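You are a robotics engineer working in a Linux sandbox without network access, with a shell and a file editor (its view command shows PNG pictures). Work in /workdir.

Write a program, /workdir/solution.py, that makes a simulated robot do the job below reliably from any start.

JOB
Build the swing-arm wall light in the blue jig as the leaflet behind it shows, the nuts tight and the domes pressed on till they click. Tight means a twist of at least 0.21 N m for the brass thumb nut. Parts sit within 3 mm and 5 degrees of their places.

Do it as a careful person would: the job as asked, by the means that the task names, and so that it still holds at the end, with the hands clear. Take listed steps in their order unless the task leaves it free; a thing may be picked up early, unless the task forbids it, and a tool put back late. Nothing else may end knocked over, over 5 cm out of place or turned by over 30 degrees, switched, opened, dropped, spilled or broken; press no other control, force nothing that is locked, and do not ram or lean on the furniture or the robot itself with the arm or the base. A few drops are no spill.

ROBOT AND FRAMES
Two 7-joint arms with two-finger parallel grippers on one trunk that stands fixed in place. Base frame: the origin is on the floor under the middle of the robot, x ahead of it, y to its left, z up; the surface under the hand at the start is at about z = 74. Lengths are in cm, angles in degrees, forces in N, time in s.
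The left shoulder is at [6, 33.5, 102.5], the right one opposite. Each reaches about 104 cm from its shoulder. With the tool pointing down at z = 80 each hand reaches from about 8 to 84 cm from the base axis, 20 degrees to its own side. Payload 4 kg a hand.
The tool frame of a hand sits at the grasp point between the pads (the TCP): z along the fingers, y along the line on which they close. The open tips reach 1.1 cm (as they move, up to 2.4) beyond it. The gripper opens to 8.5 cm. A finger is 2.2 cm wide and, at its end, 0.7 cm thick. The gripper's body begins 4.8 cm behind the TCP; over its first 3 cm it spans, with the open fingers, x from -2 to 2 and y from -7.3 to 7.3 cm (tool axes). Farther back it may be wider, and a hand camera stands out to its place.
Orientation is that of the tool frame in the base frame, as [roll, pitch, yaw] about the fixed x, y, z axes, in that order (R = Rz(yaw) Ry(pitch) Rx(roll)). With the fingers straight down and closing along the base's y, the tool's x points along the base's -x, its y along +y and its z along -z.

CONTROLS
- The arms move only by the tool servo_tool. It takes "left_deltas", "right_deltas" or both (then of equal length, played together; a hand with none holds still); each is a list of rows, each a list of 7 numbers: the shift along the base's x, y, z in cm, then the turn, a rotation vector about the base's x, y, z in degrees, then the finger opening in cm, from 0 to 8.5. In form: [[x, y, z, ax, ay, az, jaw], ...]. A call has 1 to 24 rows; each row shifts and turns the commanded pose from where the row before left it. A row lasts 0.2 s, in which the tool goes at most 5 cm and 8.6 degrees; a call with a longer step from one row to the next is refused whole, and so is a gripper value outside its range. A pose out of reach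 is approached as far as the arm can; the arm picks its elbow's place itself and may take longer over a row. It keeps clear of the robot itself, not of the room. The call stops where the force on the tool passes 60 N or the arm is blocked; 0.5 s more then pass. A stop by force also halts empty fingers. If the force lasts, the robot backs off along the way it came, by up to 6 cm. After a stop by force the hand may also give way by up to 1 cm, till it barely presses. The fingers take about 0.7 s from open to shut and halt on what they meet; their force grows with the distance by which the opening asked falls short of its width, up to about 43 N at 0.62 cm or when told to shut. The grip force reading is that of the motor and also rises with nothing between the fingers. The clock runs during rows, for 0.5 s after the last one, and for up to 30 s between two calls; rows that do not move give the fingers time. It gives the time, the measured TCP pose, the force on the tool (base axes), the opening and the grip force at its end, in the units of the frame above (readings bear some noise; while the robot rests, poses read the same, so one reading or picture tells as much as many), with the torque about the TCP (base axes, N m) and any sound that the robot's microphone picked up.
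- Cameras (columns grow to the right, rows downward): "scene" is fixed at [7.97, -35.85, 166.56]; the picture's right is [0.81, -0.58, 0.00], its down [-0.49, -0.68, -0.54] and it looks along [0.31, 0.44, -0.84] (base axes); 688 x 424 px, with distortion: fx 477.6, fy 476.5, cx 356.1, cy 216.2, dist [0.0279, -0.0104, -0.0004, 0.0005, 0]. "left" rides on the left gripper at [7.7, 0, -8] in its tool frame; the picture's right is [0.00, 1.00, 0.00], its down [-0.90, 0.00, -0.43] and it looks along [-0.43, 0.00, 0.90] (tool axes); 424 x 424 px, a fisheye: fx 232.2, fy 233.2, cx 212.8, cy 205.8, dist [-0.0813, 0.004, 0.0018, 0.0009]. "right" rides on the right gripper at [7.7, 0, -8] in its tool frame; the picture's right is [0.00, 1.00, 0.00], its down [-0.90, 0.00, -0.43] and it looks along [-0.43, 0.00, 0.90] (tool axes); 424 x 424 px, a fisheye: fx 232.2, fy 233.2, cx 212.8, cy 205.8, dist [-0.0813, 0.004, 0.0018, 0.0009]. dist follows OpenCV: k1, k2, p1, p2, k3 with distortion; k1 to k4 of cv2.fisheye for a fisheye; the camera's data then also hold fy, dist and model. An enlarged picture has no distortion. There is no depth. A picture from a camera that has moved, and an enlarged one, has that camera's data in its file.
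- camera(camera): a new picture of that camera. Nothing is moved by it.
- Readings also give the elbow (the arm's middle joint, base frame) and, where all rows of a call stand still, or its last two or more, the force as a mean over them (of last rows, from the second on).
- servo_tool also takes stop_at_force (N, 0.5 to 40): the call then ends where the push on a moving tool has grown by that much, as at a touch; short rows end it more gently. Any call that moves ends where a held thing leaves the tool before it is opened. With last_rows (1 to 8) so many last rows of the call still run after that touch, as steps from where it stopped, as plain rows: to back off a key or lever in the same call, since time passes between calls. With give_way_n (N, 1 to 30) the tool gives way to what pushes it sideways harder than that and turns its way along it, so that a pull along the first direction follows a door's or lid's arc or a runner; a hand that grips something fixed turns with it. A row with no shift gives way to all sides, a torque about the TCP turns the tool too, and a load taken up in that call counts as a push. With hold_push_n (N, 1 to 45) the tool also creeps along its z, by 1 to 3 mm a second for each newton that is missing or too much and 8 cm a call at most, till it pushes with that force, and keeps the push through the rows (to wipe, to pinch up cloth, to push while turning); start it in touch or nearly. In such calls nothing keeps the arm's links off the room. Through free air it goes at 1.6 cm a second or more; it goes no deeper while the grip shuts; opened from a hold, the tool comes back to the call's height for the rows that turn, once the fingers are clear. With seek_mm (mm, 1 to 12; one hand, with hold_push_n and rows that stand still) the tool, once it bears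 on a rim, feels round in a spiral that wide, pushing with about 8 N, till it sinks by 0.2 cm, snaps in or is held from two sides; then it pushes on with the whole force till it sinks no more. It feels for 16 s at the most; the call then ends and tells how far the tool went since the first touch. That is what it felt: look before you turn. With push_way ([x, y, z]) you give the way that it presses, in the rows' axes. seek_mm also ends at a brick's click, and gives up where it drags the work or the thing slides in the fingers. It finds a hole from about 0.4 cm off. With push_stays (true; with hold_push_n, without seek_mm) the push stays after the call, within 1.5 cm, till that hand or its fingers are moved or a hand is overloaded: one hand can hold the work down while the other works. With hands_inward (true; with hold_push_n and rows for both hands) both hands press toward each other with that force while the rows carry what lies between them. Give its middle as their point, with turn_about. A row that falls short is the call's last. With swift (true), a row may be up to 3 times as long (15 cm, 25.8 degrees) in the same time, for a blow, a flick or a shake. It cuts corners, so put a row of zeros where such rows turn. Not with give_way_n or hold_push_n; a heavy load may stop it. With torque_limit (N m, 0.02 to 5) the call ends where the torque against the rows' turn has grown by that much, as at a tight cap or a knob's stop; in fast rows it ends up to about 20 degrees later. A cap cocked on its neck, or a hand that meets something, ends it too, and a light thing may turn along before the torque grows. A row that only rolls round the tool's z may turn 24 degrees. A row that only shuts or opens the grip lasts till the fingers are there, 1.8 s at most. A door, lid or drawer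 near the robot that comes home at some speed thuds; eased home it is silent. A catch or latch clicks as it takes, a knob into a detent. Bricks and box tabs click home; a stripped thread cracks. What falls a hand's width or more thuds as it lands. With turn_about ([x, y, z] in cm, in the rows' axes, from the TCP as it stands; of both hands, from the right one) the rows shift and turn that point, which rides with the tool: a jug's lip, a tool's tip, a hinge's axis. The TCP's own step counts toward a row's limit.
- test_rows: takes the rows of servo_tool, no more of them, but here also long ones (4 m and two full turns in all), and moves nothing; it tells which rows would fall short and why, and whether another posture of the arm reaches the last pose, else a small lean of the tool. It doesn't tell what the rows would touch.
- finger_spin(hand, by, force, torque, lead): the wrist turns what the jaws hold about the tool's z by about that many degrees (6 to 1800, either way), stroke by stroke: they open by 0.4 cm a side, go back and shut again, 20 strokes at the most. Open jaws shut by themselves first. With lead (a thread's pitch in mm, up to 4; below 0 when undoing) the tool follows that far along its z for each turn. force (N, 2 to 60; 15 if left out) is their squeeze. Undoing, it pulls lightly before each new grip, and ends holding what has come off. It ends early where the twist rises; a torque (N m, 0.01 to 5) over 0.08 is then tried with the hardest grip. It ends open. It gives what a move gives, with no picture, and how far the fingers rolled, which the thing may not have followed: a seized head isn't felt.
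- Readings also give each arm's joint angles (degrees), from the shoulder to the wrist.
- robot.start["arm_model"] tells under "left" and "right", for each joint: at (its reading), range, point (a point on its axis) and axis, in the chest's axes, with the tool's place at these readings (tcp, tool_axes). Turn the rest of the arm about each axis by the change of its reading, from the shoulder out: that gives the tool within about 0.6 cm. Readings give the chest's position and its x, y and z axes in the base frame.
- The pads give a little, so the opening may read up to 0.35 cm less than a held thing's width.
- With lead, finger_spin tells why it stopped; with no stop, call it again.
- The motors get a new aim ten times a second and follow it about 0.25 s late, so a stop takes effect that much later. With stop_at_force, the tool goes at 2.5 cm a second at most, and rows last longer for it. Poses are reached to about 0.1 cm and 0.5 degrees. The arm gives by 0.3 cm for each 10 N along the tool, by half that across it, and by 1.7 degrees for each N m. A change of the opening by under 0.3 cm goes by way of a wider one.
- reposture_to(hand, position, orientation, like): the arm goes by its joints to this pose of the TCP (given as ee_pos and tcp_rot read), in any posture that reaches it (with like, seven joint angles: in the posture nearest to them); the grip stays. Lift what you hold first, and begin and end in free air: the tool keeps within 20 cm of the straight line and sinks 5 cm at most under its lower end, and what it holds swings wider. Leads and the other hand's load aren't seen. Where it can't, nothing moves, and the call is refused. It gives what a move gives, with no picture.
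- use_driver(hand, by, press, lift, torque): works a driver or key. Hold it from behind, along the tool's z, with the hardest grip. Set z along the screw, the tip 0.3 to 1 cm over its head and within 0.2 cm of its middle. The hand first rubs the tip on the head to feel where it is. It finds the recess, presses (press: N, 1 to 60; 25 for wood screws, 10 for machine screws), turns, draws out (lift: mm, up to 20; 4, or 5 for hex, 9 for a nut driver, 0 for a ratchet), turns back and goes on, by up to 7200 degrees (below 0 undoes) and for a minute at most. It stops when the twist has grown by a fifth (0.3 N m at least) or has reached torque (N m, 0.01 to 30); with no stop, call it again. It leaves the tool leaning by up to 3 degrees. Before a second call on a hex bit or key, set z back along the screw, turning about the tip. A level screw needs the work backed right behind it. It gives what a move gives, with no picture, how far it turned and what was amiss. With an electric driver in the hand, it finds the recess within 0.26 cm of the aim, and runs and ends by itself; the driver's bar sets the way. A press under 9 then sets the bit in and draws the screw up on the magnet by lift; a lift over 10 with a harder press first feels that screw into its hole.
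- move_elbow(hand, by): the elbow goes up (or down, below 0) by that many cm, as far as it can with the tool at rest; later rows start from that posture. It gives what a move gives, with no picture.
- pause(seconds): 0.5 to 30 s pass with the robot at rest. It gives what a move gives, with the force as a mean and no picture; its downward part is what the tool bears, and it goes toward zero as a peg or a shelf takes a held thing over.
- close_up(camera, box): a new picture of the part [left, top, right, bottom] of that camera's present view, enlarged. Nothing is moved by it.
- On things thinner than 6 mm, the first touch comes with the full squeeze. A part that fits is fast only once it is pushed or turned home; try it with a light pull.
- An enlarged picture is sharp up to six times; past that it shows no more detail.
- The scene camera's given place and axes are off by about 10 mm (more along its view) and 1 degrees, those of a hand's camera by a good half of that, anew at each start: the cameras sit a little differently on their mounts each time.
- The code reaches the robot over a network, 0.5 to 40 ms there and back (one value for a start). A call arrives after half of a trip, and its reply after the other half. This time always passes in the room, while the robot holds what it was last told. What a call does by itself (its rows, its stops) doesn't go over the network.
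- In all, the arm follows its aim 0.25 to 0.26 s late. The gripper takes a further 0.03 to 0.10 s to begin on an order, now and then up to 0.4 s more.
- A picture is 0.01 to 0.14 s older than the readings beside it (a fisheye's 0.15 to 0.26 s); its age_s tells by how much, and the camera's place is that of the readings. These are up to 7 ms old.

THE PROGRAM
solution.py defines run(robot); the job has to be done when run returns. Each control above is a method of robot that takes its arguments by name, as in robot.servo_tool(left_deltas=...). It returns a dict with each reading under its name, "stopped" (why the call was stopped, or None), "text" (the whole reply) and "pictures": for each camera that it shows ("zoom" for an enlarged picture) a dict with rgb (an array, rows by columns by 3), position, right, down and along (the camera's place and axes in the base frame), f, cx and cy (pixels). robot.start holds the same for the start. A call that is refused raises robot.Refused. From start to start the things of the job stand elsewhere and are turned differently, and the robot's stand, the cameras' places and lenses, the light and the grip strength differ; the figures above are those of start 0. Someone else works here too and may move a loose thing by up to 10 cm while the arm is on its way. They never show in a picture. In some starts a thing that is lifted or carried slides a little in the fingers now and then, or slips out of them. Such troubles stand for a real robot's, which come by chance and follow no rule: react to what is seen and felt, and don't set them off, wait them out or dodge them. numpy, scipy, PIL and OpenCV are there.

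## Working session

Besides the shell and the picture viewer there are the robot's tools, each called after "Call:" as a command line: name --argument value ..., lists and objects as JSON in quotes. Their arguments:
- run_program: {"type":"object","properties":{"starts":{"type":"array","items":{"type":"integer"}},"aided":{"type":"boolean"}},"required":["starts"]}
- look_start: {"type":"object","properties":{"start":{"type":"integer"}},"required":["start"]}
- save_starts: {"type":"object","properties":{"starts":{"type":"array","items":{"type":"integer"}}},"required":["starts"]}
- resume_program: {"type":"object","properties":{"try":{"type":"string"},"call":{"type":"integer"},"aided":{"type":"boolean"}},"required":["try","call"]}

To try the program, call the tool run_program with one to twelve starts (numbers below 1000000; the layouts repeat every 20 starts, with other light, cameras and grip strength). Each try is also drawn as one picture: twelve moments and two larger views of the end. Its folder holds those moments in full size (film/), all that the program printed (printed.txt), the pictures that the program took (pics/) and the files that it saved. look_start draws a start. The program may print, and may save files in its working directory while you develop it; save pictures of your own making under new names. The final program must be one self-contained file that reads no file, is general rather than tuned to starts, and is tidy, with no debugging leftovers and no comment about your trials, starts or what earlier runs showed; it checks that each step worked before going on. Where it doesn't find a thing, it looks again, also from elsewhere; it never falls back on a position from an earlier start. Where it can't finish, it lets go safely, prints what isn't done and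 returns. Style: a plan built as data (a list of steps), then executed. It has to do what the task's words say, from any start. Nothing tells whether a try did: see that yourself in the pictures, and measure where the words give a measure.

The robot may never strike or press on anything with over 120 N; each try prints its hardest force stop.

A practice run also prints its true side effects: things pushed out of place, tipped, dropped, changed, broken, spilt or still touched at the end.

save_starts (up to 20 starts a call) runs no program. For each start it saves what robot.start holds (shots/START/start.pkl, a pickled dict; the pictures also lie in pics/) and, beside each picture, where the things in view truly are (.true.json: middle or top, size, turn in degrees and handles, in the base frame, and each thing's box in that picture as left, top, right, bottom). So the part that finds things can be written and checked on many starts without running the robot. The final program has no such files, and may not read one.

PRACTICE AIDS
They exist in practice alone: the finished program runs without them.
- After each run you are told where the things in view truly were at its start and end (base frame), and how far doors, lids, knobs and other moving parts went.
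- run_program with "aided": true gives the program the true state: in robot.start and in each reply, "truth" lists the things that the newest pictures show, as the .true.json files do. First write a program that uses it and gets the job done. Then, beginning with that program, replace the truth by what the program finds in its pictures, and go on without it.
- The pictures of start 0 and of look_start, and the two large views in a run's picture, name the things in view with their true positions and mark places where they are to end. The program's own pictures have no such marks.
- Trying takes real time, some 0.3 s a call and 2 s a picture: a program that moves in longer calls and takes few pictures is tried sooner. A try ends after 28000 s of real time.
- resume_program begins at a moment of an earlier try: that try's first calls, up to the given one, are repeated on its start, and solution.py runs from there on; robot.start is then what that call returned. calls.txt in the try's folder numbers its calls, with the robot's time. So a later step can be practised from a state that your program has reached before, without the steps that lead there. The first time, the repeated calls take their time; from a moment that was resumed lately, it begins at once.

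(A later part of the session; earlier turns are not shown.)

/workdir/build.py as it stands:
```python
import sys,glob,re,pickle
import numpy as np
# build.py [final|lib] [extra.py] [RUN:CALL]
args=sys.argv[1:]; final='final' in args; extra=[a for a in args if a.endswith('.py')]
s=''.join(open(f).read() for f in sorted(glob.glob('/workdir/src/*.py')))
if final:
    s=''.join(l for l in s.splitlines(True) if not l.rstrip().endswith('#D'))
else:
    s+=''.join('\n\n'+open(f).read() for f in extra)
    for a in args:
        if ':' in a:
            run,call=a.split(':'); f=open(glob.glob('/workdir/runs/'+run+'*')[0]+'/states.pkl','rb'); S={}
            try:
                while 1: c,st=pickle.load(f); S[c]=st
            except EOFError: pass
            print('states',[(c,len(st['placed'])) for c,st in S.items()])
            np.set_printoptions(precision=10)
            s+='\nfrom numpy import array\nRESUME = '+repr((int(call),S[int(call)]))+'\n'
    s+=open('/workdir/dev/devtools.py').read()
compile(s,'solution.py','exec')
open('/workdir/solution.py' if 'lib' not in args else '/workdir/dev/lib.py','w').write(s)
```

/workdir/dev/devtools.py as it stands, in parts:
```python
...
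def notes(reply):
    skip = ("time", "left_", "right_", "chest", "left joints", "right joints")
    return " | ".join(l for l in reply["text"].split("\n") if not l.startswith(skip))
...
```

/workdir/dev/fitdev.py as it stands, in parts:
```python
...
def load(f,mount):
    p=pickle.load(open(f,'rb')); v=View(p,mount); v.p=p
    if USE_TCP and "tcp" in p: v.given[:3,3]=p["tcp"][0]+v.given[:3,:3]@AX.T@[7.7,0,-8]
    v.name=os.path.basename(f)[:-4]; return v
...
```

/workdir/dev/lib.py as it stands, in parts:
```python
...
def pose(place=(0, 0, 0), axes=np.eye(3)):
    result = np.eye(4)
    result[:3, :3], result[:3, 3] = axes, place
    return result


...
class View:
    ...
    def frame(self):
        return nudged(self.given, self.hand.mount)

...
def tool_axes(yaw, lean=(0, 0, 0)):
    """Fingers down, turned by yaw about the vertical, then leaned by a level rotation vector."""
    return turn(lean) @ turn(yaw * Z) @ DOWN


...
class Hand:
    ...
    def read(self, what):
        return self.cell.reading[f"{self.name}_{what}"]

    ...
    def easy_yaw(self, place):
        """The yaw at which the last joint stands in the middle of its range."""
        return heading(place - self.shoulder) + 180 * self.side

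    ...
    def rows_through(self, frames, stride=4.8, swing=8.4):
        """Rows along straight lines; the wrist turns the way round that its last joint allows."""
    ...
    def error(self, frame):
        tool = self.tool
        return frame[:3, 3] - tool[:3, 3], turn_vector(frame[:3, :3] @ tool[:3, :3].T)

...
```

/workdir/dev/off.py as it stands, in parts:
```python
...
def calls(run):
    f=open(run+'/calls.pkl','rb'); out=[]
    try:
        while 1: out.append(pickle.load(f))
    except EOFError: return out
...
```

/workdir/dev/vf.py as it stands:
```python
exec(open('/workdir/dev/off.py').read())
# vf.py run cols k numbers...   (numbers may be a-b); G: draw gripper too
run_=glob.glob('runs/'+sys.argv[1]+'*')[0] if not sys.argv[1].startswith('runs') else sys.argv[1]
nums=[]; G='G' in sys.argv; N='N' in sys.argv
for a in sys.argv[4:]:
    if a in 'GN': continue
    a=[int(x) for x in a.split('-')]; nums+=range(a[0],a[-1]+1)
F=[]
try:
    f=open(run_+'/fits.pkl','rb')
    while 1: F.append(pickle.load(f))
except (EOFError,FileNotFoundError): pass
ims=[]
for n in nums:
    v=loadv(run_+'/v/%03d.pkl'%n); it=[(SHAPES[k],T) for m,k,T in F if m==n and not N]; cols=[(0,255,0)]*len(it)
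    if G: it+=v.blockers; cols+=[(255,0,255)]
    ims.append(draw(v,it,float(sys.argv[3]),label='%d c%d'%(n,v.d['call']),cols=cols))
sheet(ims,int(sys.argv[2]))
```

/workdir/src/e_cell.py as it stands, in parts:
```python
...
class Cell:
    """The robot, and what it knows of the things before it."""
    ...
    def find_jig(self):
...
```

```bash
cd /workdir; cat > /tmp/q.py <<'E'
exec(open('/workdir/dev/off.py').read())
for s in range(20):
    st=pickle.load(open(f'shots/{s}/start.pkl','rb'))
    print(s,np.array(st['left_joint angles']).round(),np.array(st['left_ee_pos']).round(),np.array(st['right_joint angles']).round(),np.array(st['right_ee_pos']).round())
for r in sorted(glob.glob('runs/017*')+glob.glob('runs/015*')):
    C=calls(r)[1:]
    for h in ('left','right'):
        J=np.array([c[2][h+'_joint angles'] for c in C if h+'_joint angles' in c[2]])
        print(r[5:],h,J.min(0).round(),J.max(0).round())
E
python3 /tmp/q.py
```

```text
0 [ -4.  19. -22.  84.   7.  78. 162.] [ 49.  24. 105.] [-13.  32. -51.  80.  25.  80. 142.] [ 51. -19. 102.]
1 [  1.   9. -21.  90.   3.  82. 157.] [ 41.  21. 109.] [ -4.  32. -41.  79.  21.  77. 143.] [ 52. -16. 101.]
2 [ -9.  32. -48.  77.  24.  81. 142.] [ 51.  18. 103.] [-38.  34. -82.  80.  34.  94. 140.] [ 47. -27. 109.]
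3 [ 14.  21. -24.  79.   8.  81. 142.] [ 45.  10. 106.] [-46.  29. -82.  83.  29.  92. 146.] [ 45. -30. 110.]
4 [-26.  33. -68.  80.  31.  87. 139.] [ 49.  23. 106.] [-21.  29. -57.  79.  24.  84. 144.] [ 50. -22. 106.]
5 [-28.  19. -66.  88.  18.  85. 142.] [ 41.  20. 109.] [ -7.  31. -46.  76.  22.  81. 143.] [ 52. -17. 103.]
6 [  9.  34. -30.  70.  17.  80. 142.] [ 53.  10. 101.] [118. -38.  78.  95.  38.  94. 139.] [ 42. -34. 107.]
7 [-16.  23. -60.  81.  20.  88. 136.] [ 43.  16. 109.] [-10.  18. -46.  86.  13.  82. 143.] [ 43. -17. 107.]
8 [140. -46.  83.  88.  46.  97. 127.] [ 48.  26. 106.] [-32.  34. -70.  90.  33.  78. 139.] [ 48. -25. 101.]
9 [ 20.  36. -21.  53.  12.  93. 143.] [ 54.   5. 107.] [118. -37.  77.  91.  36.  97. 141.] [ 42. -34. 110.]
10 [ -8.  21. -29.  83.  10.  78. 158.] [ 49.  24. 105.] [ 16.  21. -22.  76.   8.  84. 143.] [ 45. -10. 108.]
11 [ 40.  19.  -5.  89.   2.  72. 135.] [ 38.   3. 101.] [  29.   29.   61.   80.  -25.   85. -149.] [ 52. -39. 105.]
12 [130. -39.  82.  87.  39.  97. 135.] [ 45.  30. 109.] [ -5.  31. -42.  76.  20.  81. 144.] [ 52. -17. 103.]
13 [ 13.  20. -25.  74.   8.  88. 143.] [ 45.  11. 110.] [-38.  36. -80.  87.  35.  86. 138.] [ 47. -27. 104.]
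14 [  8.  23. -33.  82.  13.  78. 139.] [ 45.  11. 104.] [-21.  18. -58.  87.  15.  84. 143.] [ 42. -19. 108.]
15 [ 17.  22. -21.  80.   8.  80. 142.] [ 45.   9. 105.] [-45.  34. -84.  87.  34.  89. 141.] [ 46. -30. 107.]
16 [ -2.   8. -24.  88.   3.  84. 158.] [ 41.  21. 110.] [-14.  32. -50.  82.  24.  77. 142.] [ 51. -20. 101.]
17 [ -1.  12. -28.  85.   5.  85. 153.] [ 42.  19. 110.] [ -8.  18. -44.  86.  13.  80. 143.] [ 43. -16. 107.]
18 [-18.  30. -52.  85.  24.  76. 144.] [ 50.  22. 101.] [-22.  19. -59.  89.  16.  81. 142.] [ 42. -19. 107.]
19 [-16.  34. -57.  82.  28.  79. 139.] [ 51.  19. 101.] [-34.  21. -73.  90.  20.  84. 140.] [ 41. -21. 108.]
015_start0 left [ -61.    5.  -76.   49.  -58.   21. -125.] [ 54.  66.  83. 131.  61.  86. 129.]
015_start0 right [ -48.    4.  -74.   52.  -58.   26. -115.] [ 66.  63.  76. 117.  60.  90. 142.]
015_start1 left [   1.  -34.  -14.   86.  -52.   26. -101.] [114.  53. 108. 133.  32.  94. 130.]
015_start1 right [ -67.  -10.  -74.   52.  -28.   38. -127.] [ 62.  51.  47. 120.  36.  86. 143.]
015_start2 left [ -70.   -8.  -82.   75.  -59.   19. -119.] [ 76.  64.  91. 132.  61.  81. 120.]
015_start2 right [ -65.   -8.  -85.   62.  -58.   12. -121.] [ 73.  59.  88. 142.  63.  94. 140.]
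015_start3 left [ -75.    5.  -72.   44.  -57.   26. -118.] [ 57.  64.  73. 124.  60.  91. 127.]
015_start3 right [ -55.    5.  -82.   46.  -55.   25. -132.] [ 48.  67.  72. 121.  59.  92. 146.]
017_start16 left [ -71.    5.  -75.   48.  -63.   27. -130.] [ 49.  67.  86. 122.  61.  90. 133.]
017_start16 right [ -58.    4.  -71.   37.  -59.   32. -119.] [ 69.  64.  74. 109.  57.  95. 142.]
017_start20 left [ -50.    4.  -46.   59.  -48.    8. -112.] [ 54.  64.  48. 131.  39.  83. 167.]
017_start20 right [ -36.    5.  -34.   49.  -35.    7. -104.] [ 54.  62.  38. 113.  29.  89. 141.]
017_start21 left [ -24.   -9.  -25.   80.  -34.   24. -105.] [ 68.  40.  64. 134.  30.  77. 128.]
017_start21 right [ -52.   -9.  -72.   42.  -30.   38. -118.] [ 60.  60.  41. 119.  43.  87. 138.]
017_start4 left [ -24.   -8.  -60.   84.  -19.   33. -118.] [ 58.  37.  40. 133.  43.  75. 109.]
017_start4 right [ -37.   -8.  -57.   55.  -24.   37. -115.] [ 70.  49.  30. 123.  48.  84. 144.]
017_start5 left [ -58.    4.  -76.   62.  -58.   20. -124.] [ 53.  67.  82. 131.  62.  83. 124.]
017_start5 right [ -71.    4.  -74.   51.  -57.   28. -115.] [ 66.  64.  73. 117.  60.  92. 143.]
017_start6 left [ -56.   -1.  -78.   56.  -58.   22. -130.] [ 72.  66.  81. 128.  61.  83. 129.]
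017_start6 right [ -39.  -70.  -82.   73.  -59.   21. -156.] [175.  66. 113. 133.  76. 115. 139.]
017_start8 left [152. -69.  94.  79.  48.  90.   6.] [175. -49. 101.  89.  78. 111.  97.]
017_start8 right [-32.  34. -70.  90.  33.  78. 139.] [-32.  34. -70.  90.  33.  78. 139.]
017_start9 left [ -11.   -9.  -20.   79.  -36.   44. -101.] [ 58.  36.  42. 120.  28.  76. 127.]
017_start9 right [  89.  -68.   51.   89.   31.   58. -152.] [175. -28. 116. 129.  70. 111. 141.]
```

```bash
cd /workdir; grep -v -E "settled|stroke " runs/017_start20/log.txt | sed -n '/STEP bracket/,$p' | head -64 | cut -c1-210; grep -B3 -A3 RELAY runs/017_start20/log.txt | cut -c1-200 | head -20
```

```text
[292 411s] STEP bracket ('left',) 6.380
[292 411s] PICK bracket left [57.58 49.44 76.45] 6.094 3.180 (3.85, 0, 0) 180.000 [ 0. -0.  0.]
[295 416s]    track 61 bracket [57.59 49.46 76.51] 17.748 -120.442 0.947
[298 418s]    track 62 bracket [57.59 49.46 76.55] 17.783 -120.482 0.918
[302 424s]    gripped bracket 1.230 32.800 [ 0.05 -0.04  0.05] [-0.09 -0.06  0.15] [0.8, 0.2, 0.0]
[304 427s]    sound heard: thud | stopped in row 9 (left hand): the held thing left the tool; the commanded pose is now 
[304 427s]    short: left [ -1.74 -19.71  -1.1 ] [13.79  7.34 90.76] [-23.3, 41.2, -10.1, 73.6, -5.3, 73.5, 108.2] heard: thud | stopped in row 9 (left hand): the held thing left the tool; the commanded pose is
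[304 427s] TROUBLE put on the bracket (left) the left hand's move ended early (stopped in row 9 (left hand): the held thing left the tool; the commanded pose is now the measured one)
[307 433s]    confirm 63 Slot(kind='bracket', pockets=('left',), height=6.38) [ 0.01 -0.    0.01] 6.393 [-0.03 -0.05 -0.64] 0.070
[310 436s]    confirm 64 Slot(kind='washer', pockets=('middle',), height=5.28) [0.03 0.01 0.11] 5.404 [-0.04  0.05 -0.01] 0.934
[310 436s]    pivot 64 [ 0.01 -0.04] 0.108 True 0.885
[313 439s]    confirm 65 Slot(kind='washer', pockets=('left',), height=5.28) [ 0.04 -0.01  0.04] 5.420 [ 0.01 -0.01  0.01] 0.973
[313 439s]    pivot 65 [-0.01  0.06] 0.252 True 0.865
[316 443s]    confirm 66 Slot(kind='washer', pockets=('right',), height=5.28) [-0.01  0.04  0.11] 5.525 [-0.09  0.02  0.  ] 0.962
[316 443s]    pivot 66 [-0.06 -0.  ] 0.290 True 0.817
[341 472s] survey bracket 0.68 [54.2 50.8 77. ] 31; arm 0.91 [ 50.3 -17.   76.1] 0; nut 0.87 [36.7 -9.  75.9] 0; nut 0.87 [36.7 -1.7 75.9] 0; nut 0.85 [34.9  7.1 75.9] 0; dome 0.70 [43.5 -1.7 76.4] 0; dome 0.69
[341 472s] STEP bracket ('left',) 6.380
[341 472s] PICK bracket left [54.19 50.83 77.  ] 6.166 3.180 (3.85, 0, 0) 180.000 [-10.  -0.   0.]
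[345 491s]    track 75 bracket [54.18 50.85 76.98] 30.454 -115.390 0.630
[348 494s]    track 76 bracket [54.17 50.87 77.1 ] 30.284 -115.311 0.677
[352 499s]    gripped bracket 1.180 33.200 [-0.    0.11 -0.01] [-0.33 -0.01 -0.18] [-0.2, -0.6, 0.0]
[356 506s]    held 77 bracket moved [ 0.04 -0.02  0.  ] [-0.18 -0.18 -0.23] 0.831
[356 506s]    pivot 77 [-0.06  0.06] 0.407 False 0.710
[362 512s]    short: left [-0.24  0.1  -3.7 ] [ 0.55 -0.46 -0.08] [10.0, 36.5, 15.0, 92.2, -23.5, 55.5, 16.2] stopped in row 5 (left hand): the force on the tool changed by as much as was asked; the commanded p
[362 512s]    lowered bracket left 3.304 [ 0.07 -0.25] [1.2, -2.7, 0.4]
[363 515s]    sought [ 0.05 -0.94  1.77] [1.0, -1.1, 0.5] the left tool went since the first touch: [-0.02, -0.6, -1.6] | stopped in row 2 (left hand): it sank and bears again, or is held from two sides; the 
[366 518s]    held 78 bracket moved [-0.08 -0.02 -0.15] [-0.01 -0.37  1.3 ] 0.446
[368 519s]    held 79 bracket moved [-0.08 -0.03  0.22] [ -1.51 -10.38  -0.29] 0.680
[370 520s]    held 80 bracket moved [ 0.08  0.01 -0.25] [ 0.07 -0.34  0.12] 0.861
[370 520s]    pivot 80 [-0.01  0.06] 0.364 False 0.548
[376 526s]    short: left [-0.21  0.74 -3.19] [ 0.43 -0.01 -0.04] [11.1, 31.0, 12.7, 104.9, -25.1, 36.7, 17.8] stopped in row 8 (left hand): the force on the tool changed by as much as was asked; the commanded 
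[376 526s]    lowered bracket left 2.766 [ 0.16 -0.35] [0.0, -2.1, -1.0]
[377 529s]    sought [ 0.09 -0.71  1.56] [-0.3, 0.0, -0.3] the left tool went since the first touch: [-0.13, -0.22, -1.01] | stopped in row 2 (left hand): it sank and bears again, or is held from two sides; th
[380 531s]    held 81 bracket moved [0.1  0.   0.02] [-0.2   0.17  0.36] 0.630
[382 532s]    held 82 bracket moved [-0.09 -0.04 -0.12] [ -0.89 -14.64  -1.41] 0.737
[384 534s]    held 83 bracket moved [ 0.06  0.03 -0.13] [-0.26  0.85  0.67] 0.779
[384 534s]    pivot 83 [0.05 0.04] 0.274 False 0.273
[389 539s]    short: left [-0.05  0.61 -3.17] [0.57 0.25 0.11] [6.0, 26.6, 2.6, 120.5, -40.0, 10.4, 32.7] stopped in row 7 (left hand): the force on the tool changed by as much as was asked; the commanded pose 
[389 539s]    lowered bracket left 2.767 [-0.03 -0.34] [0.8, -1.0, 0.5]
[390 556s]    sought [ 0.64 -0.73  2.6 ] [-4.5, -0.8, 8.2] the left tool went since the first touch: [0.61, -0.08, -0.13]
[390 556s] TROUBLE put on the bracket (left) the bracket does not go down into its place
[393 568s]    short: left [-0.21  0.13  0.03] [ 0.27 -0.29  0.34] [-47.9, 64.1, -17.5, 68.2, -18.9, 74.8, 163.7] stopped in row 3 (left hand): the force on the tool changed by as much as was asked; the commande
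[393 568s]    lowered bracket left -0.083 [ 0.21 -0.15] [0.4, -0.6, 0.2]
[398 574s]    confirm 84 Slot(kind='bracket', pockets=('left',), height=6.38) [0.01 0.01 0.02] 6.400 [-0.08  0.02 -0.26] 0.094
[401 576s]    confirm 85 Slot(kind='washer', pockets=('middle',), height=5.28) [-0.1  -0.08 -0.08] 5.319 [-0.14  0.06 -0.02] 0.961
[401 576s]    pivot 85 [0.02 0.08] 0.307 True 0.810
[404 579s]    confirm 86 Slot(kind='washer', pockets=('left',), height=5.28) [ 0.2   0.03 -0.01] 5.411 [-0.06 -0.01 -0.01] 0.931
[404 579s]    pivot 86 [0.15 0.09] 0.527 True 0.756
[408 586s]    confirm 87 Slot(kind='washer', pockets=('right',), height=5.28) [-0.01  0.02 -0.19] 5.338 [-0.2   0.07 -0.  ] 0.983
[408 586s]    pivot 87 [0.03 0.01] 0.115 True 0.835
[433 614s] survey bracket 0.68 [54.  50.8 77. ] 28; arm 0.90 [ 50.3 -17.   76.1] 0; nut 0.87 [36.7 -1.7 75.9] 0; nut 0.86 [34.9  7.1 75.9] 0; nut 0.85 [36.7 -9.  75.9] 0; dome 0.70 [43.5 -1.7 76.4] 0; dome 0.67
[433 614s] STEP bracket ('left',) 6.380
[433 614s] PICK bracket left [54.04 50.84 76.96] 6.058 3.180 (3.85, 0, 0) 180.000 [-10.  -0.   0.]
[436 634s]    track 96 bracket [54.05 50.87 77.  ] 27.171 -115.800 0.626
[439 637s]    track 97 bracket [54.07 50.88 77.06] 26.937 -115.782 0.687
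[443 643s]    gripped bracket 1.200 32.800 [ 0.12 -0.08 -0.05] [-0.13 -0.34 -0.  ] [0.7, -0.4, 0.5]
[445 646s]    sound heard: thud | stopped in row 9 (left hand): the held thing left the tool; the commanded pose is now 
[445 646s]    short: left [  1.32 -20.02  -1.02] [ 0.3  22.93 79.94] [-23.9, 32.3, -1.6, 90.5, -17.9, 59.4, 115.5] heard: thud | stopped in row 9 (left hand): the held thing left the tool; the commanded pose is
[445 646s] TROUBLE put on the bracket (left) the left hand's move ended early (stopped in row 9 (left hand): the held thing left the tool; the commanded pose is now the measured one)
[448 649s]    confirm 98 Slot(kind='bracket', pockets=('left',), height=6.38) [-0.    0.02  0.03] 6.412 [-0.06  0.   -0.7 ] 0.062
[451 652s]    confirm 99 Slot(kind='washer', pockets=('middle',), height=5.28) [-0.03 -0.03  0.08] 5.401 [0.04 0.04 0.  ] 0.920
[451 652s]    pivot 99 [-0.06  0.01] 0.173 True 0.958
[454 655s]    confirm 100 Slot(kind='washer', pockets=('left',), height=5.28) [-0.01  0.02 -0.01] 5.399 [ 0.03  0.05 -0.02] 0.942
[454 655s]    pivot 100 [-0.06  0.  ] 0.269 True 0.847
[150 204s]    confirm 34 Slot(kind='arm', pockets=('left', 'middle'), height=4.18) [-0.01  0.07 -0.  ] 4.176 [0.25 0.1  0.01] 0.899
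[150 204s]    pivot 34 [0.   0.01] 0.029 False 0.112
[150 204s]    pivot 34 [-0.    0.02] 0.106 True 0.950
[150 204s] RELAY to [60.6   0.13 77.68] 149.998
[150 204s] PICK lamp right [ 47.47 -28.54  77.05] 9.309 4.780 (5.3, 0, 0) -2.297 [-31.78   8.43   0.  ]
[154 216s]    track 35 lamp [ 47.49 -28.51  77.01] 26.957 -126.281 0.885
[157 219s]    track 36 lamp [ 47.5  -28.49  77.01] 26.644 -126.197 0.848
```

View /workdir/runs/017_start20/film.png

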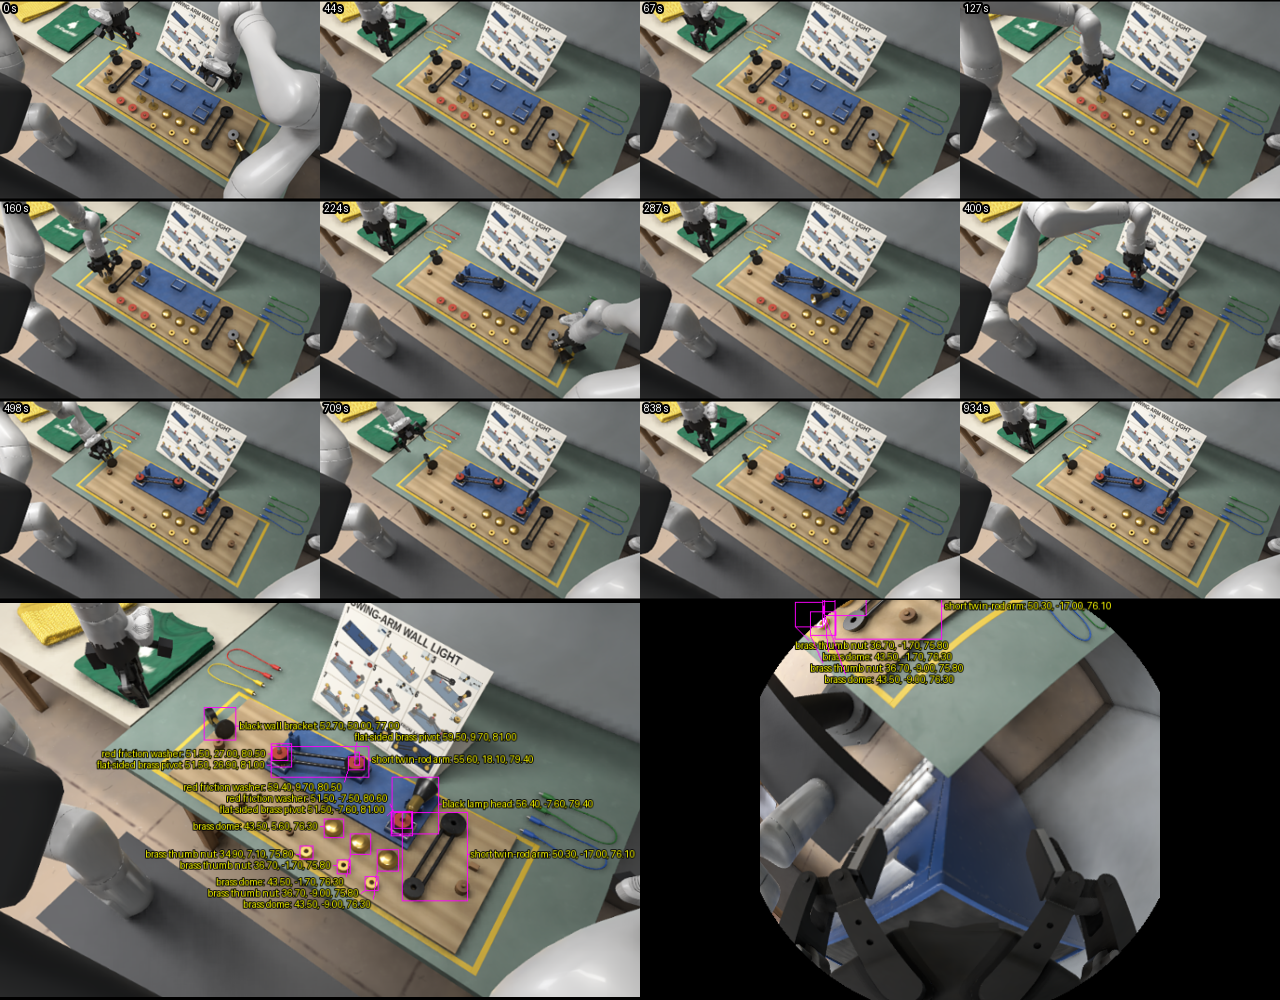

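```bash
cd /workdir; python3 dev/vf.py runs/017_start20 3 1 62 75 76 77 78 80 81 83 97
```

```text
(no output)
```

View /workdir/view/v.png

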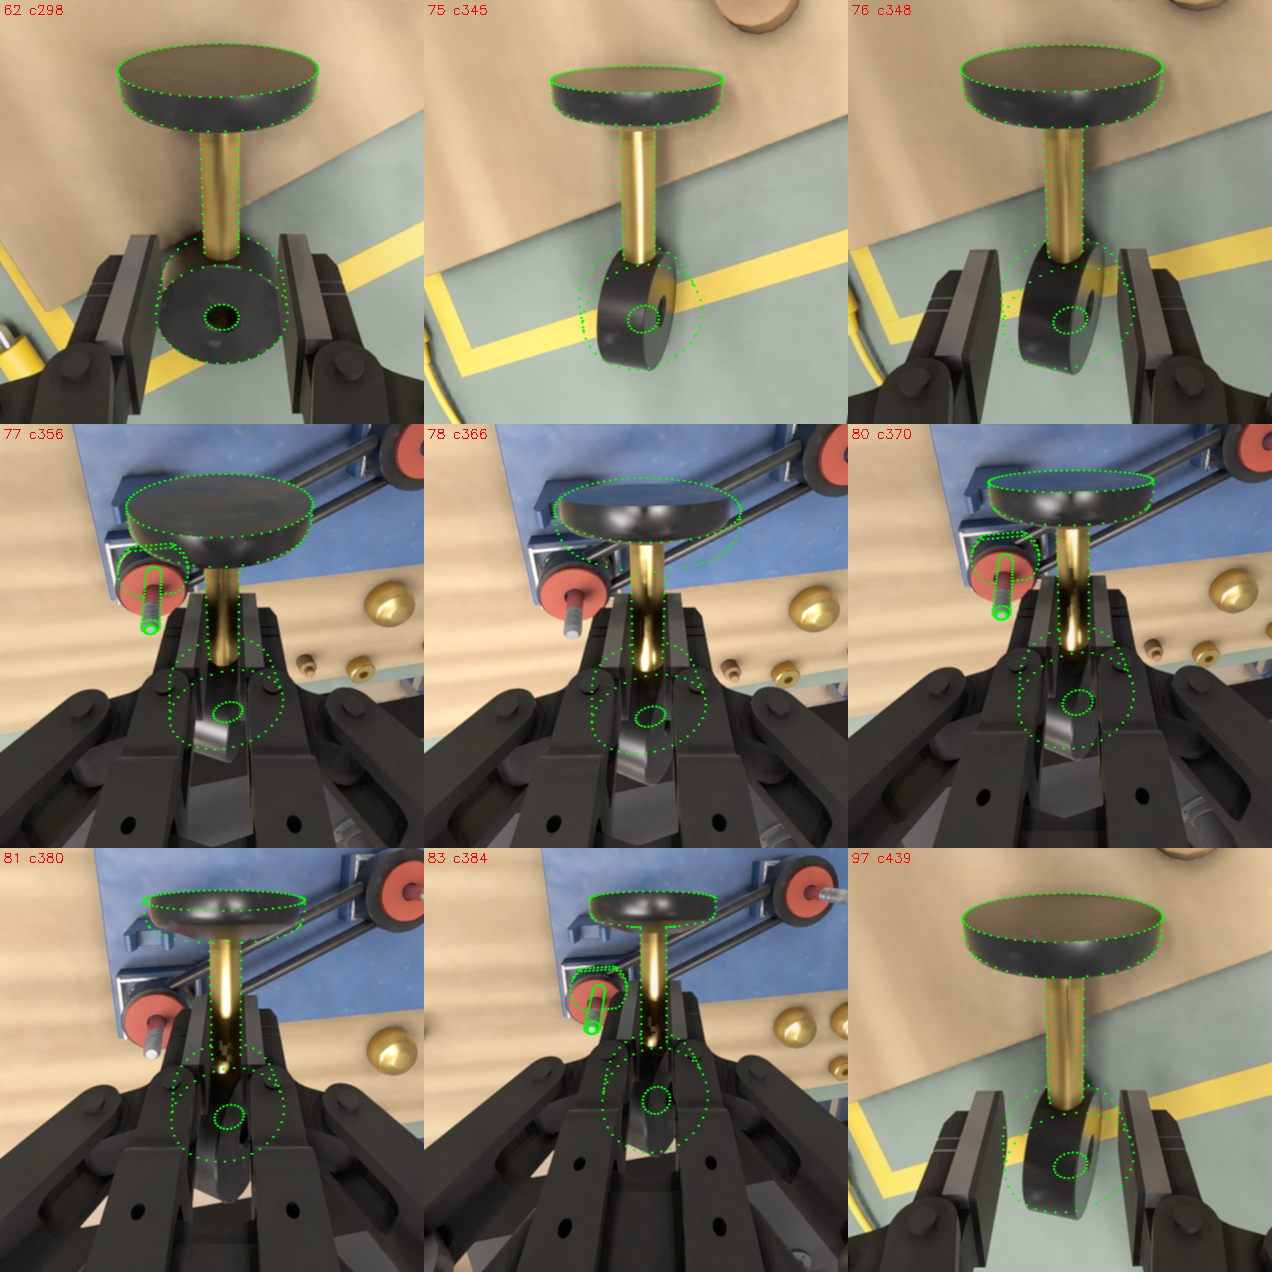

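```bash
cd /workdir; grep -v -E "settled|stroke |pivot [0-9]+ \[" runs/017_start21/log.txt | grep -B6 -A7 -E "thud" | cut -c1-190; echo; grep -v -E "settled|stroke " runs/017_start5/log.txt | sed -n '/STEP dome/,$p' | head -22 | cut -c1-210; python3 dev/vf.py runs/017_start5 4 0.75 $(grep -A12 "STEP dome" runs/017_start5/log.txt | grep -E "held|confirm" | awk '{print $4}' | head -2) $(sed -n '/TROUBLE/,$p' runs/017_start5/log.txt | grep confirm | head -2 | awk '{print $4}')
```

```text
[264 379s]    confirm 65 Slot(kind='lamp', pockets=('right',), height=4.18) [ 0.01 -0.02  0.02] 4.202 [-0.03  0.4  -0.26] 0.603
[264 379s] STEP washer ('right',) 5.280
[264 379s] PICK washer right [26.98  8.47 76.61] 4.480 6.000 (0, 0, 0) -120.000 [ 0. -0.  0.]
[267 382s]    track 66 washer [27.    8.39 76.61] 0.000 -2.550 0.973
[270 384s]    track 67 washer [26.99  8.4  76.61] 0.000 -2.689 0.979
[275 391s]    gripped washer 3.920 29.400 [ 0.    0.07 -0.06] [0.11 0.17 0.01] [0.8, 0.1, 0.7]
[277 395s]    sound heard: thud | stopped in row 9 (right hand): the held thing left the tool; the commanded pose is now
[277 395s]    short: right [  6.58 -11.29   0.74] [ 0.07 -0.27  1.5 ] [33.9, 25.8, -17.8, 106.6, 10.1, 49.3, 1.8] heard: thud | stopped in row 9 (right hand): the held thing left the tool; t
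[277 395s] TROUBLE put on the washer (right) the right hand's move ended early (stopped in row 9 (right hand): the held thing left the tool; the commanded pose is now the measured one)
[278 396s]    sound heard: thud
[282 399s]    confirm 68 Slot(kind='washer', pockets=('right',), height=5.28) [-0.    0.   -0.03] 5.249 [0. 0. 0.] 0.080
[285 401s]    confirm 69 Slot(kind='lamp', pockets=('right',), height=4.18) [ 0.07 -0.01  0.09] 4.297 [ 0.09 -0.15  0.37] 0.931
[289 408s]    confirm 70 Slot(kind='arm', pockets=('left', 'middle'), height=4.18) [ 0.   -0.04  0.06] 4.204 [-0.16 -0.2  -0.04] 0.920
[314 438s] survey washer 0.89 [27.  23.1 76.6] 0; washer 0.87 [27.  15.8 76.6] 0; bracket 0.86 [46.8 42.9 76.8] 18; arm 0.91 [ 40.3 -22.   76.1] 0; nut 0.90 [ 26.7 -14.   75.9] 0; nut 0.86 [
[314 438s] STEP washer ('right',) 5.280
[314 438s] PICK washer right [27.   15.76 76.61] 5.637 6.000 (0, 0, 0) -120.000 [ 0. -0.  0.]
[317 454s]    track 79 washer [27.02 15.69 76.61] 0.000 -0.846 0.968

[502 812s] STEP dome ('right',) 7.490
[502 812s] PICK dome right [43.52 -9.06 76.27] 1.998 6.600 (0, 0, 0.6) -135.000 [ 0. -0.  0.]
[506 820s]    track 74 dome [43.52 -9.03 76.27] 0.000 -8.126 0.982
[509 822s]    track 75 dome [43.52 -9.03 76.27] 0.000 -9.852 0.973
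[513 828s]    gripped dome 4.500 38.400 [ 0.05 -0.03  0.08] [-0.08 -0.06  0.05] [-0.1, 0.1, 0.2]
[517 832s]    held 76 dome moved [-0.08  0.01  0.09] [-0.71 -0.45 -0.86] 0.939
[517 832s]    pivot 76 [-0.02  0.02] 0.272 True 0.968
[523 838s]    short: right [ 0.38 -0.24 -1.08] [-0.02  0.09 -0.26] [26.5, 39.0, -3.4, 86.8, 1.9, 53.8, -0.9] stopped in row 7 (right hand): the force on the tool changed by as much as was asked; the commanded p
[523 838s]    lowered dome left 0.822 [0.   0.02] [-0.5, 0.2, 0.2]
[527 841s]    confirm 77 Slot(kind='dome', pockets=('right',), height=7.49) [-0.04 -0.03  0.25] 8.567 [ 0.11 -0.12 -0.03] 0.429
[527 841s] TROUBLE put on the dome (right) the dome is not seen in its place
[531 849s]    confirm 78 Slot(kind='nut', pockets=('middle',), height=7.93) [-0.01  0.05 -0.02] 7.910 [-0.03 -0.01  0.01] 0.792
[531 849s]    pivot 78 [0.01 0.06] 0.208 True 0.960
[534 851s]    confirm 79 Slot(kind='nut', pockets=('left',), height=7.93) [-0.01 -0.05  0.02] 7.958 [0.03 0.06 0.01] 0.822
[534 851s]    pivot 79 [ 0.   -0.05] 0.151 True 0.913
[538 858s]    confirm 80 Slot(kind='nut', pockets=('right',), height=7.93) [-0.02  0.07 -0.14] 7.864 [-0.07 -0.    0.  ] 0.138
[563 885s] survey nut 0.44 [ 63.2 -35.   74.2] 77; dome 0.83 [43.5 -1.7 76.3] 0; dome 0.77 [43.6  5.6 76.3] 0;
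[563 885s] TROUBLE put on the nut (right) no nut can be gripped and brought to its place
[567 896s]    confirm 89 Slot(kind='dome', pockets=('right',), height=7.49) [0.01 0.02 0.07] 7.559 [-0.1   0.05 -0.07] 0.954
[571 904s]    confirm 90 Slot(kind='nut', pockets=('middle',), height=7.93) [-0.   -0.03  0.  ] 7.910 [ 0.01  0.04 -0.01] 0.770
[571 904s]    pivot 90 [-0.   -0.03] 0.127 True 0.967
[574 907s]    confirm 91 Slot(kind='nut', pockets=('left',), height=7.93) [ 0.03  0.02 -0.02] 7.936 [ 0.02  0.07 -0.02] 0.808
```

View /workdir/view/v.png

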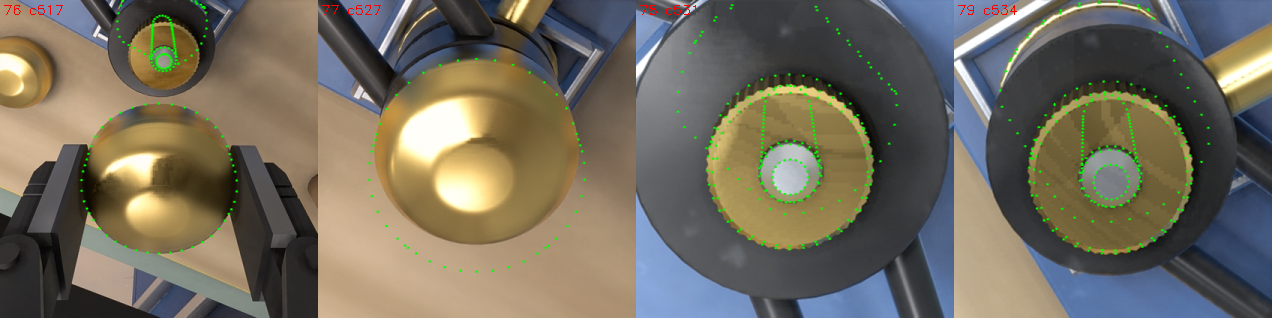

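```bash
cd /workdir; cat > dev/x_t.py <<'E'
def run(robot):
    import time
    cell = Cell(robot); cell.find_jig()
    def rot(frame): return Rotation.from_matrix(frame[:3, :3]).as_euler("xyz", degrees=True).tolist()
    def test(hand, frames):
        rows = hand.rows_through(frames, 60, 80); t = time.time()
        r = robot.test_rows(**{hand.name + "_deltas": rows}); print("TEST", len(rows), "%.2fs" % (time.time() - t), {k: v for k, v in r.items() if k != "pictures"})
    for hand in cell.hands:
        place = hand.shoulder + [30, 14 * hand.side, 0]
        rest = pose(place, tool_axes(hand.easy_yaw(place) - 70 * hand.side))
        test(hand, [rest])
        t = time.time()
        try:
            r = robot.reposture_to(hand=hand.name, position=place.tolist(), orientation=rot(rest), like=[-25, 10, 0, 100, 0, 70, 70])
            cell.reading = r; hand.aim = hand.tool
            print("REPOSTURE %.1fs" % (time.time() - t), r["time"], hand.read("joint angles"), hand.error(rest), notes(r))
        except robot.Refused as e: print("refused", e)
    hand = cell.hands[1]
    for p, lean in (((21.7, 25.6, 82), (0, 0, 0)), ((30, 20, 82), (0, 0, 0)), ((45, 0, 80), (70, 0, 0)), ((90, 0, 80), (0, 0, 0))):
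        p = np.array(p, float); test(hand, [pose(p + 10 * Z, tool_axes(hand.easy_yaw(p), lean)), pose(p, tool_axes(hand.easy_yaw(p), lean))])
E
python3 build.py dev/x_t.py
```

```text
(no output)
```

Call:
run_program --starts '[8,9]' --aided true

```text
start 8: the program ran to its end; ended at 13 s after 8 calls; force stops 0; side effects: none; picture: runs/018_start8/film.png
truly, at the start (base frame, cm): short twin-rod arm middle [50.3, 31.0, 76.1], turned -180.0 degrees; short twin-rod arm middle [50.3, -22.0, 76.1], turned -180.0 degrees; black wall bracket middle [57.4, 44.8, 76.5], turned 142.0 degrees; black lamp head middle [58.3, -38.3, 76.4], turned 44.0 degrees; flat-sided brass pivot middle [33.7, 29.8, 78.3], turned -28.0 degrees; red friction washer middle [37.0, 23.0, 76.6], turned -90.0 degrees; flat-sided brass pivot middle [43.7, 15.7, 78.3], turned -90.0 degrees; red friction washer middle [37.0, 15.7, 76.6], turned -90.0 degrees; flat-sided brass pivot middle [43.7, 8.4, 78.3], turned -90.0 degrees; red friction washer middle [37.0, 8.4, 76.6], turned -90.0 degrees; brass thumb nut middle [36.7, 0.6, 75.8], turned -90.0 degrees; brass dome middle [43.5, 0.6, 76.3], turned -90.0 degrees; brass thumb nut middle [37.0, -4.9, 75.8], turned 8.0 degrees; brass dome middle [43.5, -6.7, 76.3], turned -90.0 degrees; brass thumb nut middle [36.7, -14.0, 75.8], turned -90.0 degrees; brass dome middle [43.5, -14.0, 76.3], turned -90.0 degrees
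truly, at the end (base frame, cm): short twin-rod arm middle [50.3, 31.0, 76.1], turned -180.0 degrees; short twin-rod arm middle [50.3, -22.0, 76.1], turned -180.0 degrees; black wall bracket middle [57.4, 44.8, 76.5], turned 142.0 degrees; black lamp head middle [58.3, -38.3, 76.4], turned 44.0 degrees; flat-sided brass pivot middle [33.7, 29.8, 78.3], turned -28.0 degrees; red friction washer middle [37.0, 23.0, 76.6], turned -90.0 degrees; flat-sided brass pivot middle [43.7, 15.7, 78.3], turned -90.0 degrees; red friction washer middle [37.0, 15.7, 76.6], turned -90.0 degrees; flat-sided brass pivot middle [43.7, 8.4, 78.3], turned -90.0 degrees; red friction washer middle [37.0, 8.4, 76.6], turned -90.0 degrees; brass thumb nut middle [36.7, 0.6, 75.8], turned -90.0 degrees; brass dome middle [43.5, 0.6, 76.3], turned -90.0 degrees; brass thumb nut middle [37.0, -4.9, 75.8], turned 8.0 degrees; brass dome middle [43.5, -6.7, 76.3], turned -90.0 degrees; brass thumb nut middle [36.7, -14.0, 75.8], turned -90.0 degrees; brass dome middle [43.5, -14.0, 76.3], turned -90.0 degrees
; no clear posture reaches the last pose from here)', 'right hand would fall short': 'row 2, 3 (row 2: joint 4 at its end (1 is at the shoulder); short by 22.1 cm and 7.0 degrees; no clear posture reaches the last pose from here)', 'truth': [{'name': 'short twin-rod arm', 'centre': [50.3, 31.0, 76.1], 'size': [24.2, 5.8, 1.8], 'yaw': -180.0, 'tilt': 0, 'foot_top_z': [75.2, 77.0]}, {'name': 'short twin-rod arm', 'centre': [50.3, -22.0, 76.1], 'size': [24.2, 5.8, 1.8], 'yaw': -180.0, 'tilt': 0, 'foot_top_z': [75.2, 77.0]}, {'name': 'black wall bracket', 'centre': [57.4, 44.8, 76.5], 'size': [5.6, 11.0, 5.6], 'yaw': 142.0, 'tilt': 17, 'foot_top_z': [72.2, 80.8]}, {'name': 'black lamp head', 'centre':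 [58.3, -38.3, 76.4], 'size': [5.7, 14.3, 5.7], 'yaw': 44.0, 'tilt': 13, 'foot_top_z': [72.1, 80.8]}, {'name': 'flat-sided brass pivot', 'centre': [33.7, 29.8, 78.3], 'size': [4.8, 3.8, 6.2], 'yaw': -28.0, 'tilt': 0, 'foot_top_z': [75.2, 81.4]}, {'name': 'red friction washer', 'centre': [37.0, 23.0, 76.6], 'size': [4.0, 4.0, 0.4], 'yaw': -90.0, 'tilt': 0, 'foot_top_z': [76.4, 76.8]}, {'name': 'flat-sided brass pivot', 'centre': [43.7, 15.7, 78.3], 'size': [4.8, 3.8, 6.2], 'yaw': -90.0, 'tilt': 0, 'foot_top_z': [75.2, 81.4]}, {'name': 'red friction washer', 'centre': [37.0, 15.7, 76.6], 'size': [4.0, 4.0, 0.4], 'yaw': -90.0, 'tilt': 0, 'foot_top_z': [76.4, 76.8]}, {'name': 'flat-sided brass pivot', 'centre': [43.7, 8.4, 78.3], 'size': [4.8, 3.8, 6.2], 'yaw': -90.0, 'tilt': 0, 'foot_top_z': [75.2, 81.4]}, {'name': 'red friction washer', 'centre': [37.0, 8.4, 76.6], 'size': [4.0, 4.0, 0.4], 'yaw': -90.0, 'tilt': 0, 'foot_top_z': [76.4, 76.8]}, {'name': 'brass thumb nut', 'centre': [36.7, 0.6, 75.8], 'size': [2.8, 2.8, 1.3], 'yaw': -90.0, 'tilt': 0, 'foot_top_z': [75.2, 76.5]}, {'name': 'brass dome', 'centre': [43.5, 0.6, 76.3], 'size': [4.6, 4.6, 2.2], 'yaw': -90.0, 'tilt': 0, 'foot_top_z': [75.2, 77.4]}, {'name': 'brass thumb nut', 'centre': [37.0, -4.9, 75.8], 'size': [2.8, 2.8, 1.3], 'yaw': 8.0, 'tilt': 0, 'foot_top_z': [75.2, 76.5]}, {'name': 'brass dome', 'centre': [43.5, -6.7, 76.3], 'size': [4.6, 4.6, 2.2], 'yaw': -90.0, 'tilt': 0, 'foot_top_z': [75.2, 77.4]}, {'name': 'brass thumb nut', 'centre': [36.7, -14.0, 75.8], 'size': [2.8, 2.8, 1.3], 'yaw': -90.0, 'tilt': 0, 'foot_top_z': [75.2, 76.5]}, {'name': 'brass dome', 'centre': [43.5, -14.0, 76.3], 'size': [4.6, 4.6, 2.2], 'yaw': -90.0, 'tilt': 0, 'foot_top_z': [75.2, 77.4]}]}
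real time 16 s, cpu 1 s, 0 views

start 9: the program ran to its end; ended at 12 s after 8 calls; force stops 0; side effects: none; picture: runs/018_start9/film.png
truly, at the start (base frame, cm): short twin-rod arm middle [40.3, 21.0, 76.1], turned -180.0 degrees; short twin-rod arm middle [40.3, -32.0, 76.1], turned -180.0 degrees; black wall bracket middle [39.1, 36.7, 76.5], turned 5.0 degrees; black lamp head middle [43.6, -48.7, 76.4], turned 47.0 degrees; flat-sided brass pivot middle [33.7, 13.0, 78.3], turned -90.0 degrees; red friction washer middle [27.0, 13.0, 76.6], turned -90.0 degrees; flat-sided brass pivot middle [33.7, 5.7, 78.3], turned -90.0 degrees; red friction washer middle [27.0, 5.7, 76.6], turned -90.0 degrees; flat-sided brass pivot middle [33.7, -1.6, 78.3], turned -90.0 degrees; red friction washer middle [27.0, -1.6, 76.6], turned -90.0 degrees; brass thumb nut middle [26.7, -9.4, 75.8], turned -90.0 degrees; brass dome middle [33.5, -9.4, 76.3], turned -90.0 degrees; brass thumb nut middle [26.7, -16.7, 75.8], turned -90.0 degrees; brass dome middle [33.5, -16.7, 76.3], turned -90.0 degrees; brass thumb nut middle [26.7, -24.0, 75.8], turned -90.0 degrees; brass dome middle [33.5, -24.0, 76.3], turned -90.0 degrees
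truly, at the end (base frame, cm): short twin-rod arm middle [40.3, 21.0, 76.1], turned -180.0 degrees; short twin-rod arm middle [40.3, -32.0, 76.1], turned -180.0 degrees; black wall bracket middle [39.1, 36.7, 76.5], turned 5.0 degrees; black lamp head middle [43.6, -48.7, 76.4], turned 47.0 degrees; flat-sided brass pivot middle [33.7, 13.0, 78.3], turned -90.0 degrees; red friction washer middle [27.0, 13.0, 76.6], turned -90.0 degrees; flat-sided brass pivot middle [33.7, 5.7, 78.3], turned -90.0 degrees; red friction washer middle [27.0, 5.7, 76.6], turned -90.0 degrees; flat-sided brass pivot middle [33.7, -1.6, 78.3], turned -90.0 degrees; red friction washer middle [27.0, -1.6, 76.6], turned -90.0 degrees; brass thumb nut middle [26.7, -9.4, 75.8], turned -90.0 degrees; brass dome middle [33.5, -9.4, 76.3], turned -90.0 degrees; brass thumb nut middle [26.7, -16.7, 75.8], turned -90.0 degrees; brass dome middle [33.5, -16.7, 76.3], turned -90.0 degrees; brass thumb nut middle [26.7, -24.0, 75.8], turned -90.0 degrees; brass dome middle [33.5, -24.0, 76.3], turned -90.0 degrees
o clear posture reaches the last pose from here)', 'right hand would fall short': 'row 2, 3 (row 2: joint 4 at its end (1 is at the shoulder); short by 22.0 cm and 7.0 degrees; no clear posture reaches the last pose from here)', 'truth': [{'name': 'short twin-rod arm', 'centre': [40.3, 21.0, 76.1], 'size': [24.2, 5.8, 1.8], 'yaw': -180.0, 'tilt': 0, 'foot_top_z': [75.2, 77.0]}, {'name': 'short twin-rod arm', 'centre': [40.3, -32.0, 76.1], 'size': [24.2, 5.8, 1.8], 'yaw': -180.0, 'tilt': 0, 'foot_top_z': [75.2, 77.0]}, {'name': 'black wall bracket', 'centre': [39.1, 36.7, 76.5], 'size': [5.6, 11.0, 5.6], 'yaw': 5.0, 'tilt': 4, 'foot_top_z': [73.3, 79.6]}, {'name': 'black lamp head', 'centre':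 [43.6, -48.7, 76.4], 'size': [5.7, 14.3, 5.7], 'yaw': 47.0, 'tilt': 13, 'foot_top_z': [72.1, 80.8]}, {'name': 'flat-sided brass pivot', 'centre': [33.7, 13.0, 78.3], 'size': [4.8, 3.8, 6.2], 'yaw': -90.0, 'tilt': 0, 'foot_top_z': [75.2, 81.4]}, {'name': 'red friction washer', 'centre': [27.0, 13.0, 76.6], 'size': [4.0, 4.0, 0.4], 'yaw': -90.0, 'tilt': 0, 'foot_top_z': [76.4, 76.8]}, {'name': 'flat-sided brass pivot', 'centre': [33.7, 5.7, 78.3], 'size': [4.8, 3.8, 6.2], 'yaw': -90.0, 'tilt': 0, 'foot_top_z': [75.2, 81.4]}, {'name': 'red friction washer', 'centre': [27.0, 5.7, 76.6], 'size': [4.0, 4.0, 0.4], 'yaw': -90.0, 'tilt': 0, 'foot_top_z': [76.4, 76.8]}, {'name': 'flat-sided brass pivot', 'centre': [33.7, -1.6, 78.3], 'size': [4.8, 3.8, 6.2], 'yaw': -90.0, 'tilt': 0, 'foot_top_z': [75.2, 81.4]}, {'name': 'red friction washer', 'centre': [27.0, -1.6, 76.6], 'size': [4.0, 4.0, 0.4], 'yaw': -90.0, 'tilt': 0, 'foot_top_z': [76.4, 76.8]}, {'name': 'brass thumb nut', 'centre': [26.7, -9.4, 75.8], 'size': [2.8, 2.8, 1.3], 'yaw': -90.0, 'tilt': 0, 'foot_top_z': [75.2, 76.5]}, {'name': 'brass dome', 'centre': [33.5, -9.4, 76.3], 'size': [4.6, 4.6, 2.2], 'yaw': -90.0, 'tilt': 0, 'foot_top_z': [75.2, 77.4]}, {'name': 'brass thumb nut', 'centre': [26.7, -16.7, 75.8], 'size': [2.8, 2.8, 1.3], 'yaw': -90.0, 'tilt': 0, 'foot_top_z': [75.2, 76.5]}, {'name': 'brass dome', 'centre': [33.5, -16.7, 76.3], 'size': [4.6, 4.6, 2.2], 'yaw': -90.0, 'tilt': 0, 'foot_top_z': [75.2, 77.4]}, {'name': 'brass thumb nut', 'centre': [26.7, -24.0, 75.8], 'size': [2.8, 2.8, 1.3], 'yaw': -90.0, 'tilt': 0, 'foot_top_z': [75.2, 76.5]}, {'name': 'brass dome', 'centre': [33.5, -24.0, 76.3], 'size': [4.6, 4.6, 2.2], 'yaw': -90.0, 'tilt': 0, 'foot_top_z': [75.2, 77.4]}]}
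real time 15 s, cpu 1 s, 0 views
```

```bash
cd /workdir; for s in 8 9; do sed -E "s/'truth'.*//; s/truth.*//" runs/018_start$s/printed.txt | cut -c1-420; done; python3 dev/vf.py runs/017_start6 1 1 1 >/dev/null; cat runs/018_start8/calls.txt
```

```text
TEST 2 0.76s {'stopped': None, 'text': 'every row is in reach', 'every row is in reach': '', 
REPOSTURE 7.5s 8.5 [-19.1, 5.0, 5.7, 105.4, -0.4, 69.6, 69.9] (array([ 0.01, -0.02, -0.04]), array([-0.07, -0.07, -0.08])) 
TEST 2 1.22s {'stopped': None, 'text': 'every row is in reach', 'every row is in reach': '', 
REPOSTURE 4.3s 12.6 [-28.1, 5.0, -1.9, 105.4, 0.0, 69.6, 71.0] (array([-0.01,  0.05,  0.01]), array([-0.21,  0.07,  0.18])) 
TEST 3 0.22s {'stopped': None, 'text': 'every row is in reach', 'every row is in reach': '', 
TEST 3 0.29s {'stopped': None, 'text': 'every row is in reach', 'every row is in reach': '', 
TEST 2 0.18s {'stopped': None, 'text': 'every row is in reach', 'every row is in reach': '', 
TEST 3 0.88s {'stopped': None, 'text': 'right hand would fall short: row 2, 3 (row 2: joint 4 at its end (1 is at the shoulder); short by 22.1 cm and 7.0 degrees; no clear posture reaches the last pose from here)', 'right hand would fall short': 'row 2, 3 (row 2: joint 4 at its end (1 is at the shoulder); short by 22.1 cm and 7.0 degrees; no clear posture reaches the last pose from here)', 
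real time 16 s, cpu 1 s, 0 views
TEST 2 0.72s {'stopped': None, 'text': 'every row is in reach', 'every row is in reach': '', 
REPOSTURE 4.3s 4.8 [-21.2, 5.4, 5.3, 104.9, -0.6, 69.8, 71.7] (array([ 0.01, -0.01, -0.04]), array([ 0.07, -0.07,  0.12])) 
TEST 2 0.16s {'stopped': None, 'text': 'every row is in reach', 'every row is in reach': '', 
REPOSTURE 6.9s 11.8 [-24.7, 5.4, -0.3, 105.0, 0.1, 69.6, 69.4] (array([0.01, 0.02, 0.05]), array([ 0.07, -0.07, -0.02])) 
TEST 3 1.10s {'stopped': None, 'text': 'every row is in reach', 'every row is in reach': '', 
TEST 3 0.19s {'stopped': None, 'text': 'every row is in reach', 'every row is in reach': '', 
TEST 2 0.17s {'stopped': None, 'text': 'every row is in reach', 'every row is in reach': '', 
TEST 3 1.08s {'stopped': None, 'text': 'right hand would fall short: row 2, 3 (row 2: joint 4 at its end (1 is at the shoulder); short by 22.0 cm and 7.0 degrees; no clear posture reaches the last pose from here)', 'right hand would fall short': 'row 2, 3 (row 2: joint 4 at its end (1 is at the shoulder); short by 22.0 cm and 7.0 degrees; no clear posture reaches the last pose from here)', 
real time 15 s, cpu 1 s, 0 views
1 0.5 s test_rows
2 8.5 s reposture_to
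3 8.5 s test_rows
4 12.6 s reposture_to
5 12.6 s test_rows
6 12.6 s test_rows
7 12.7 s test_rows
8 12.7 s test_rows
```

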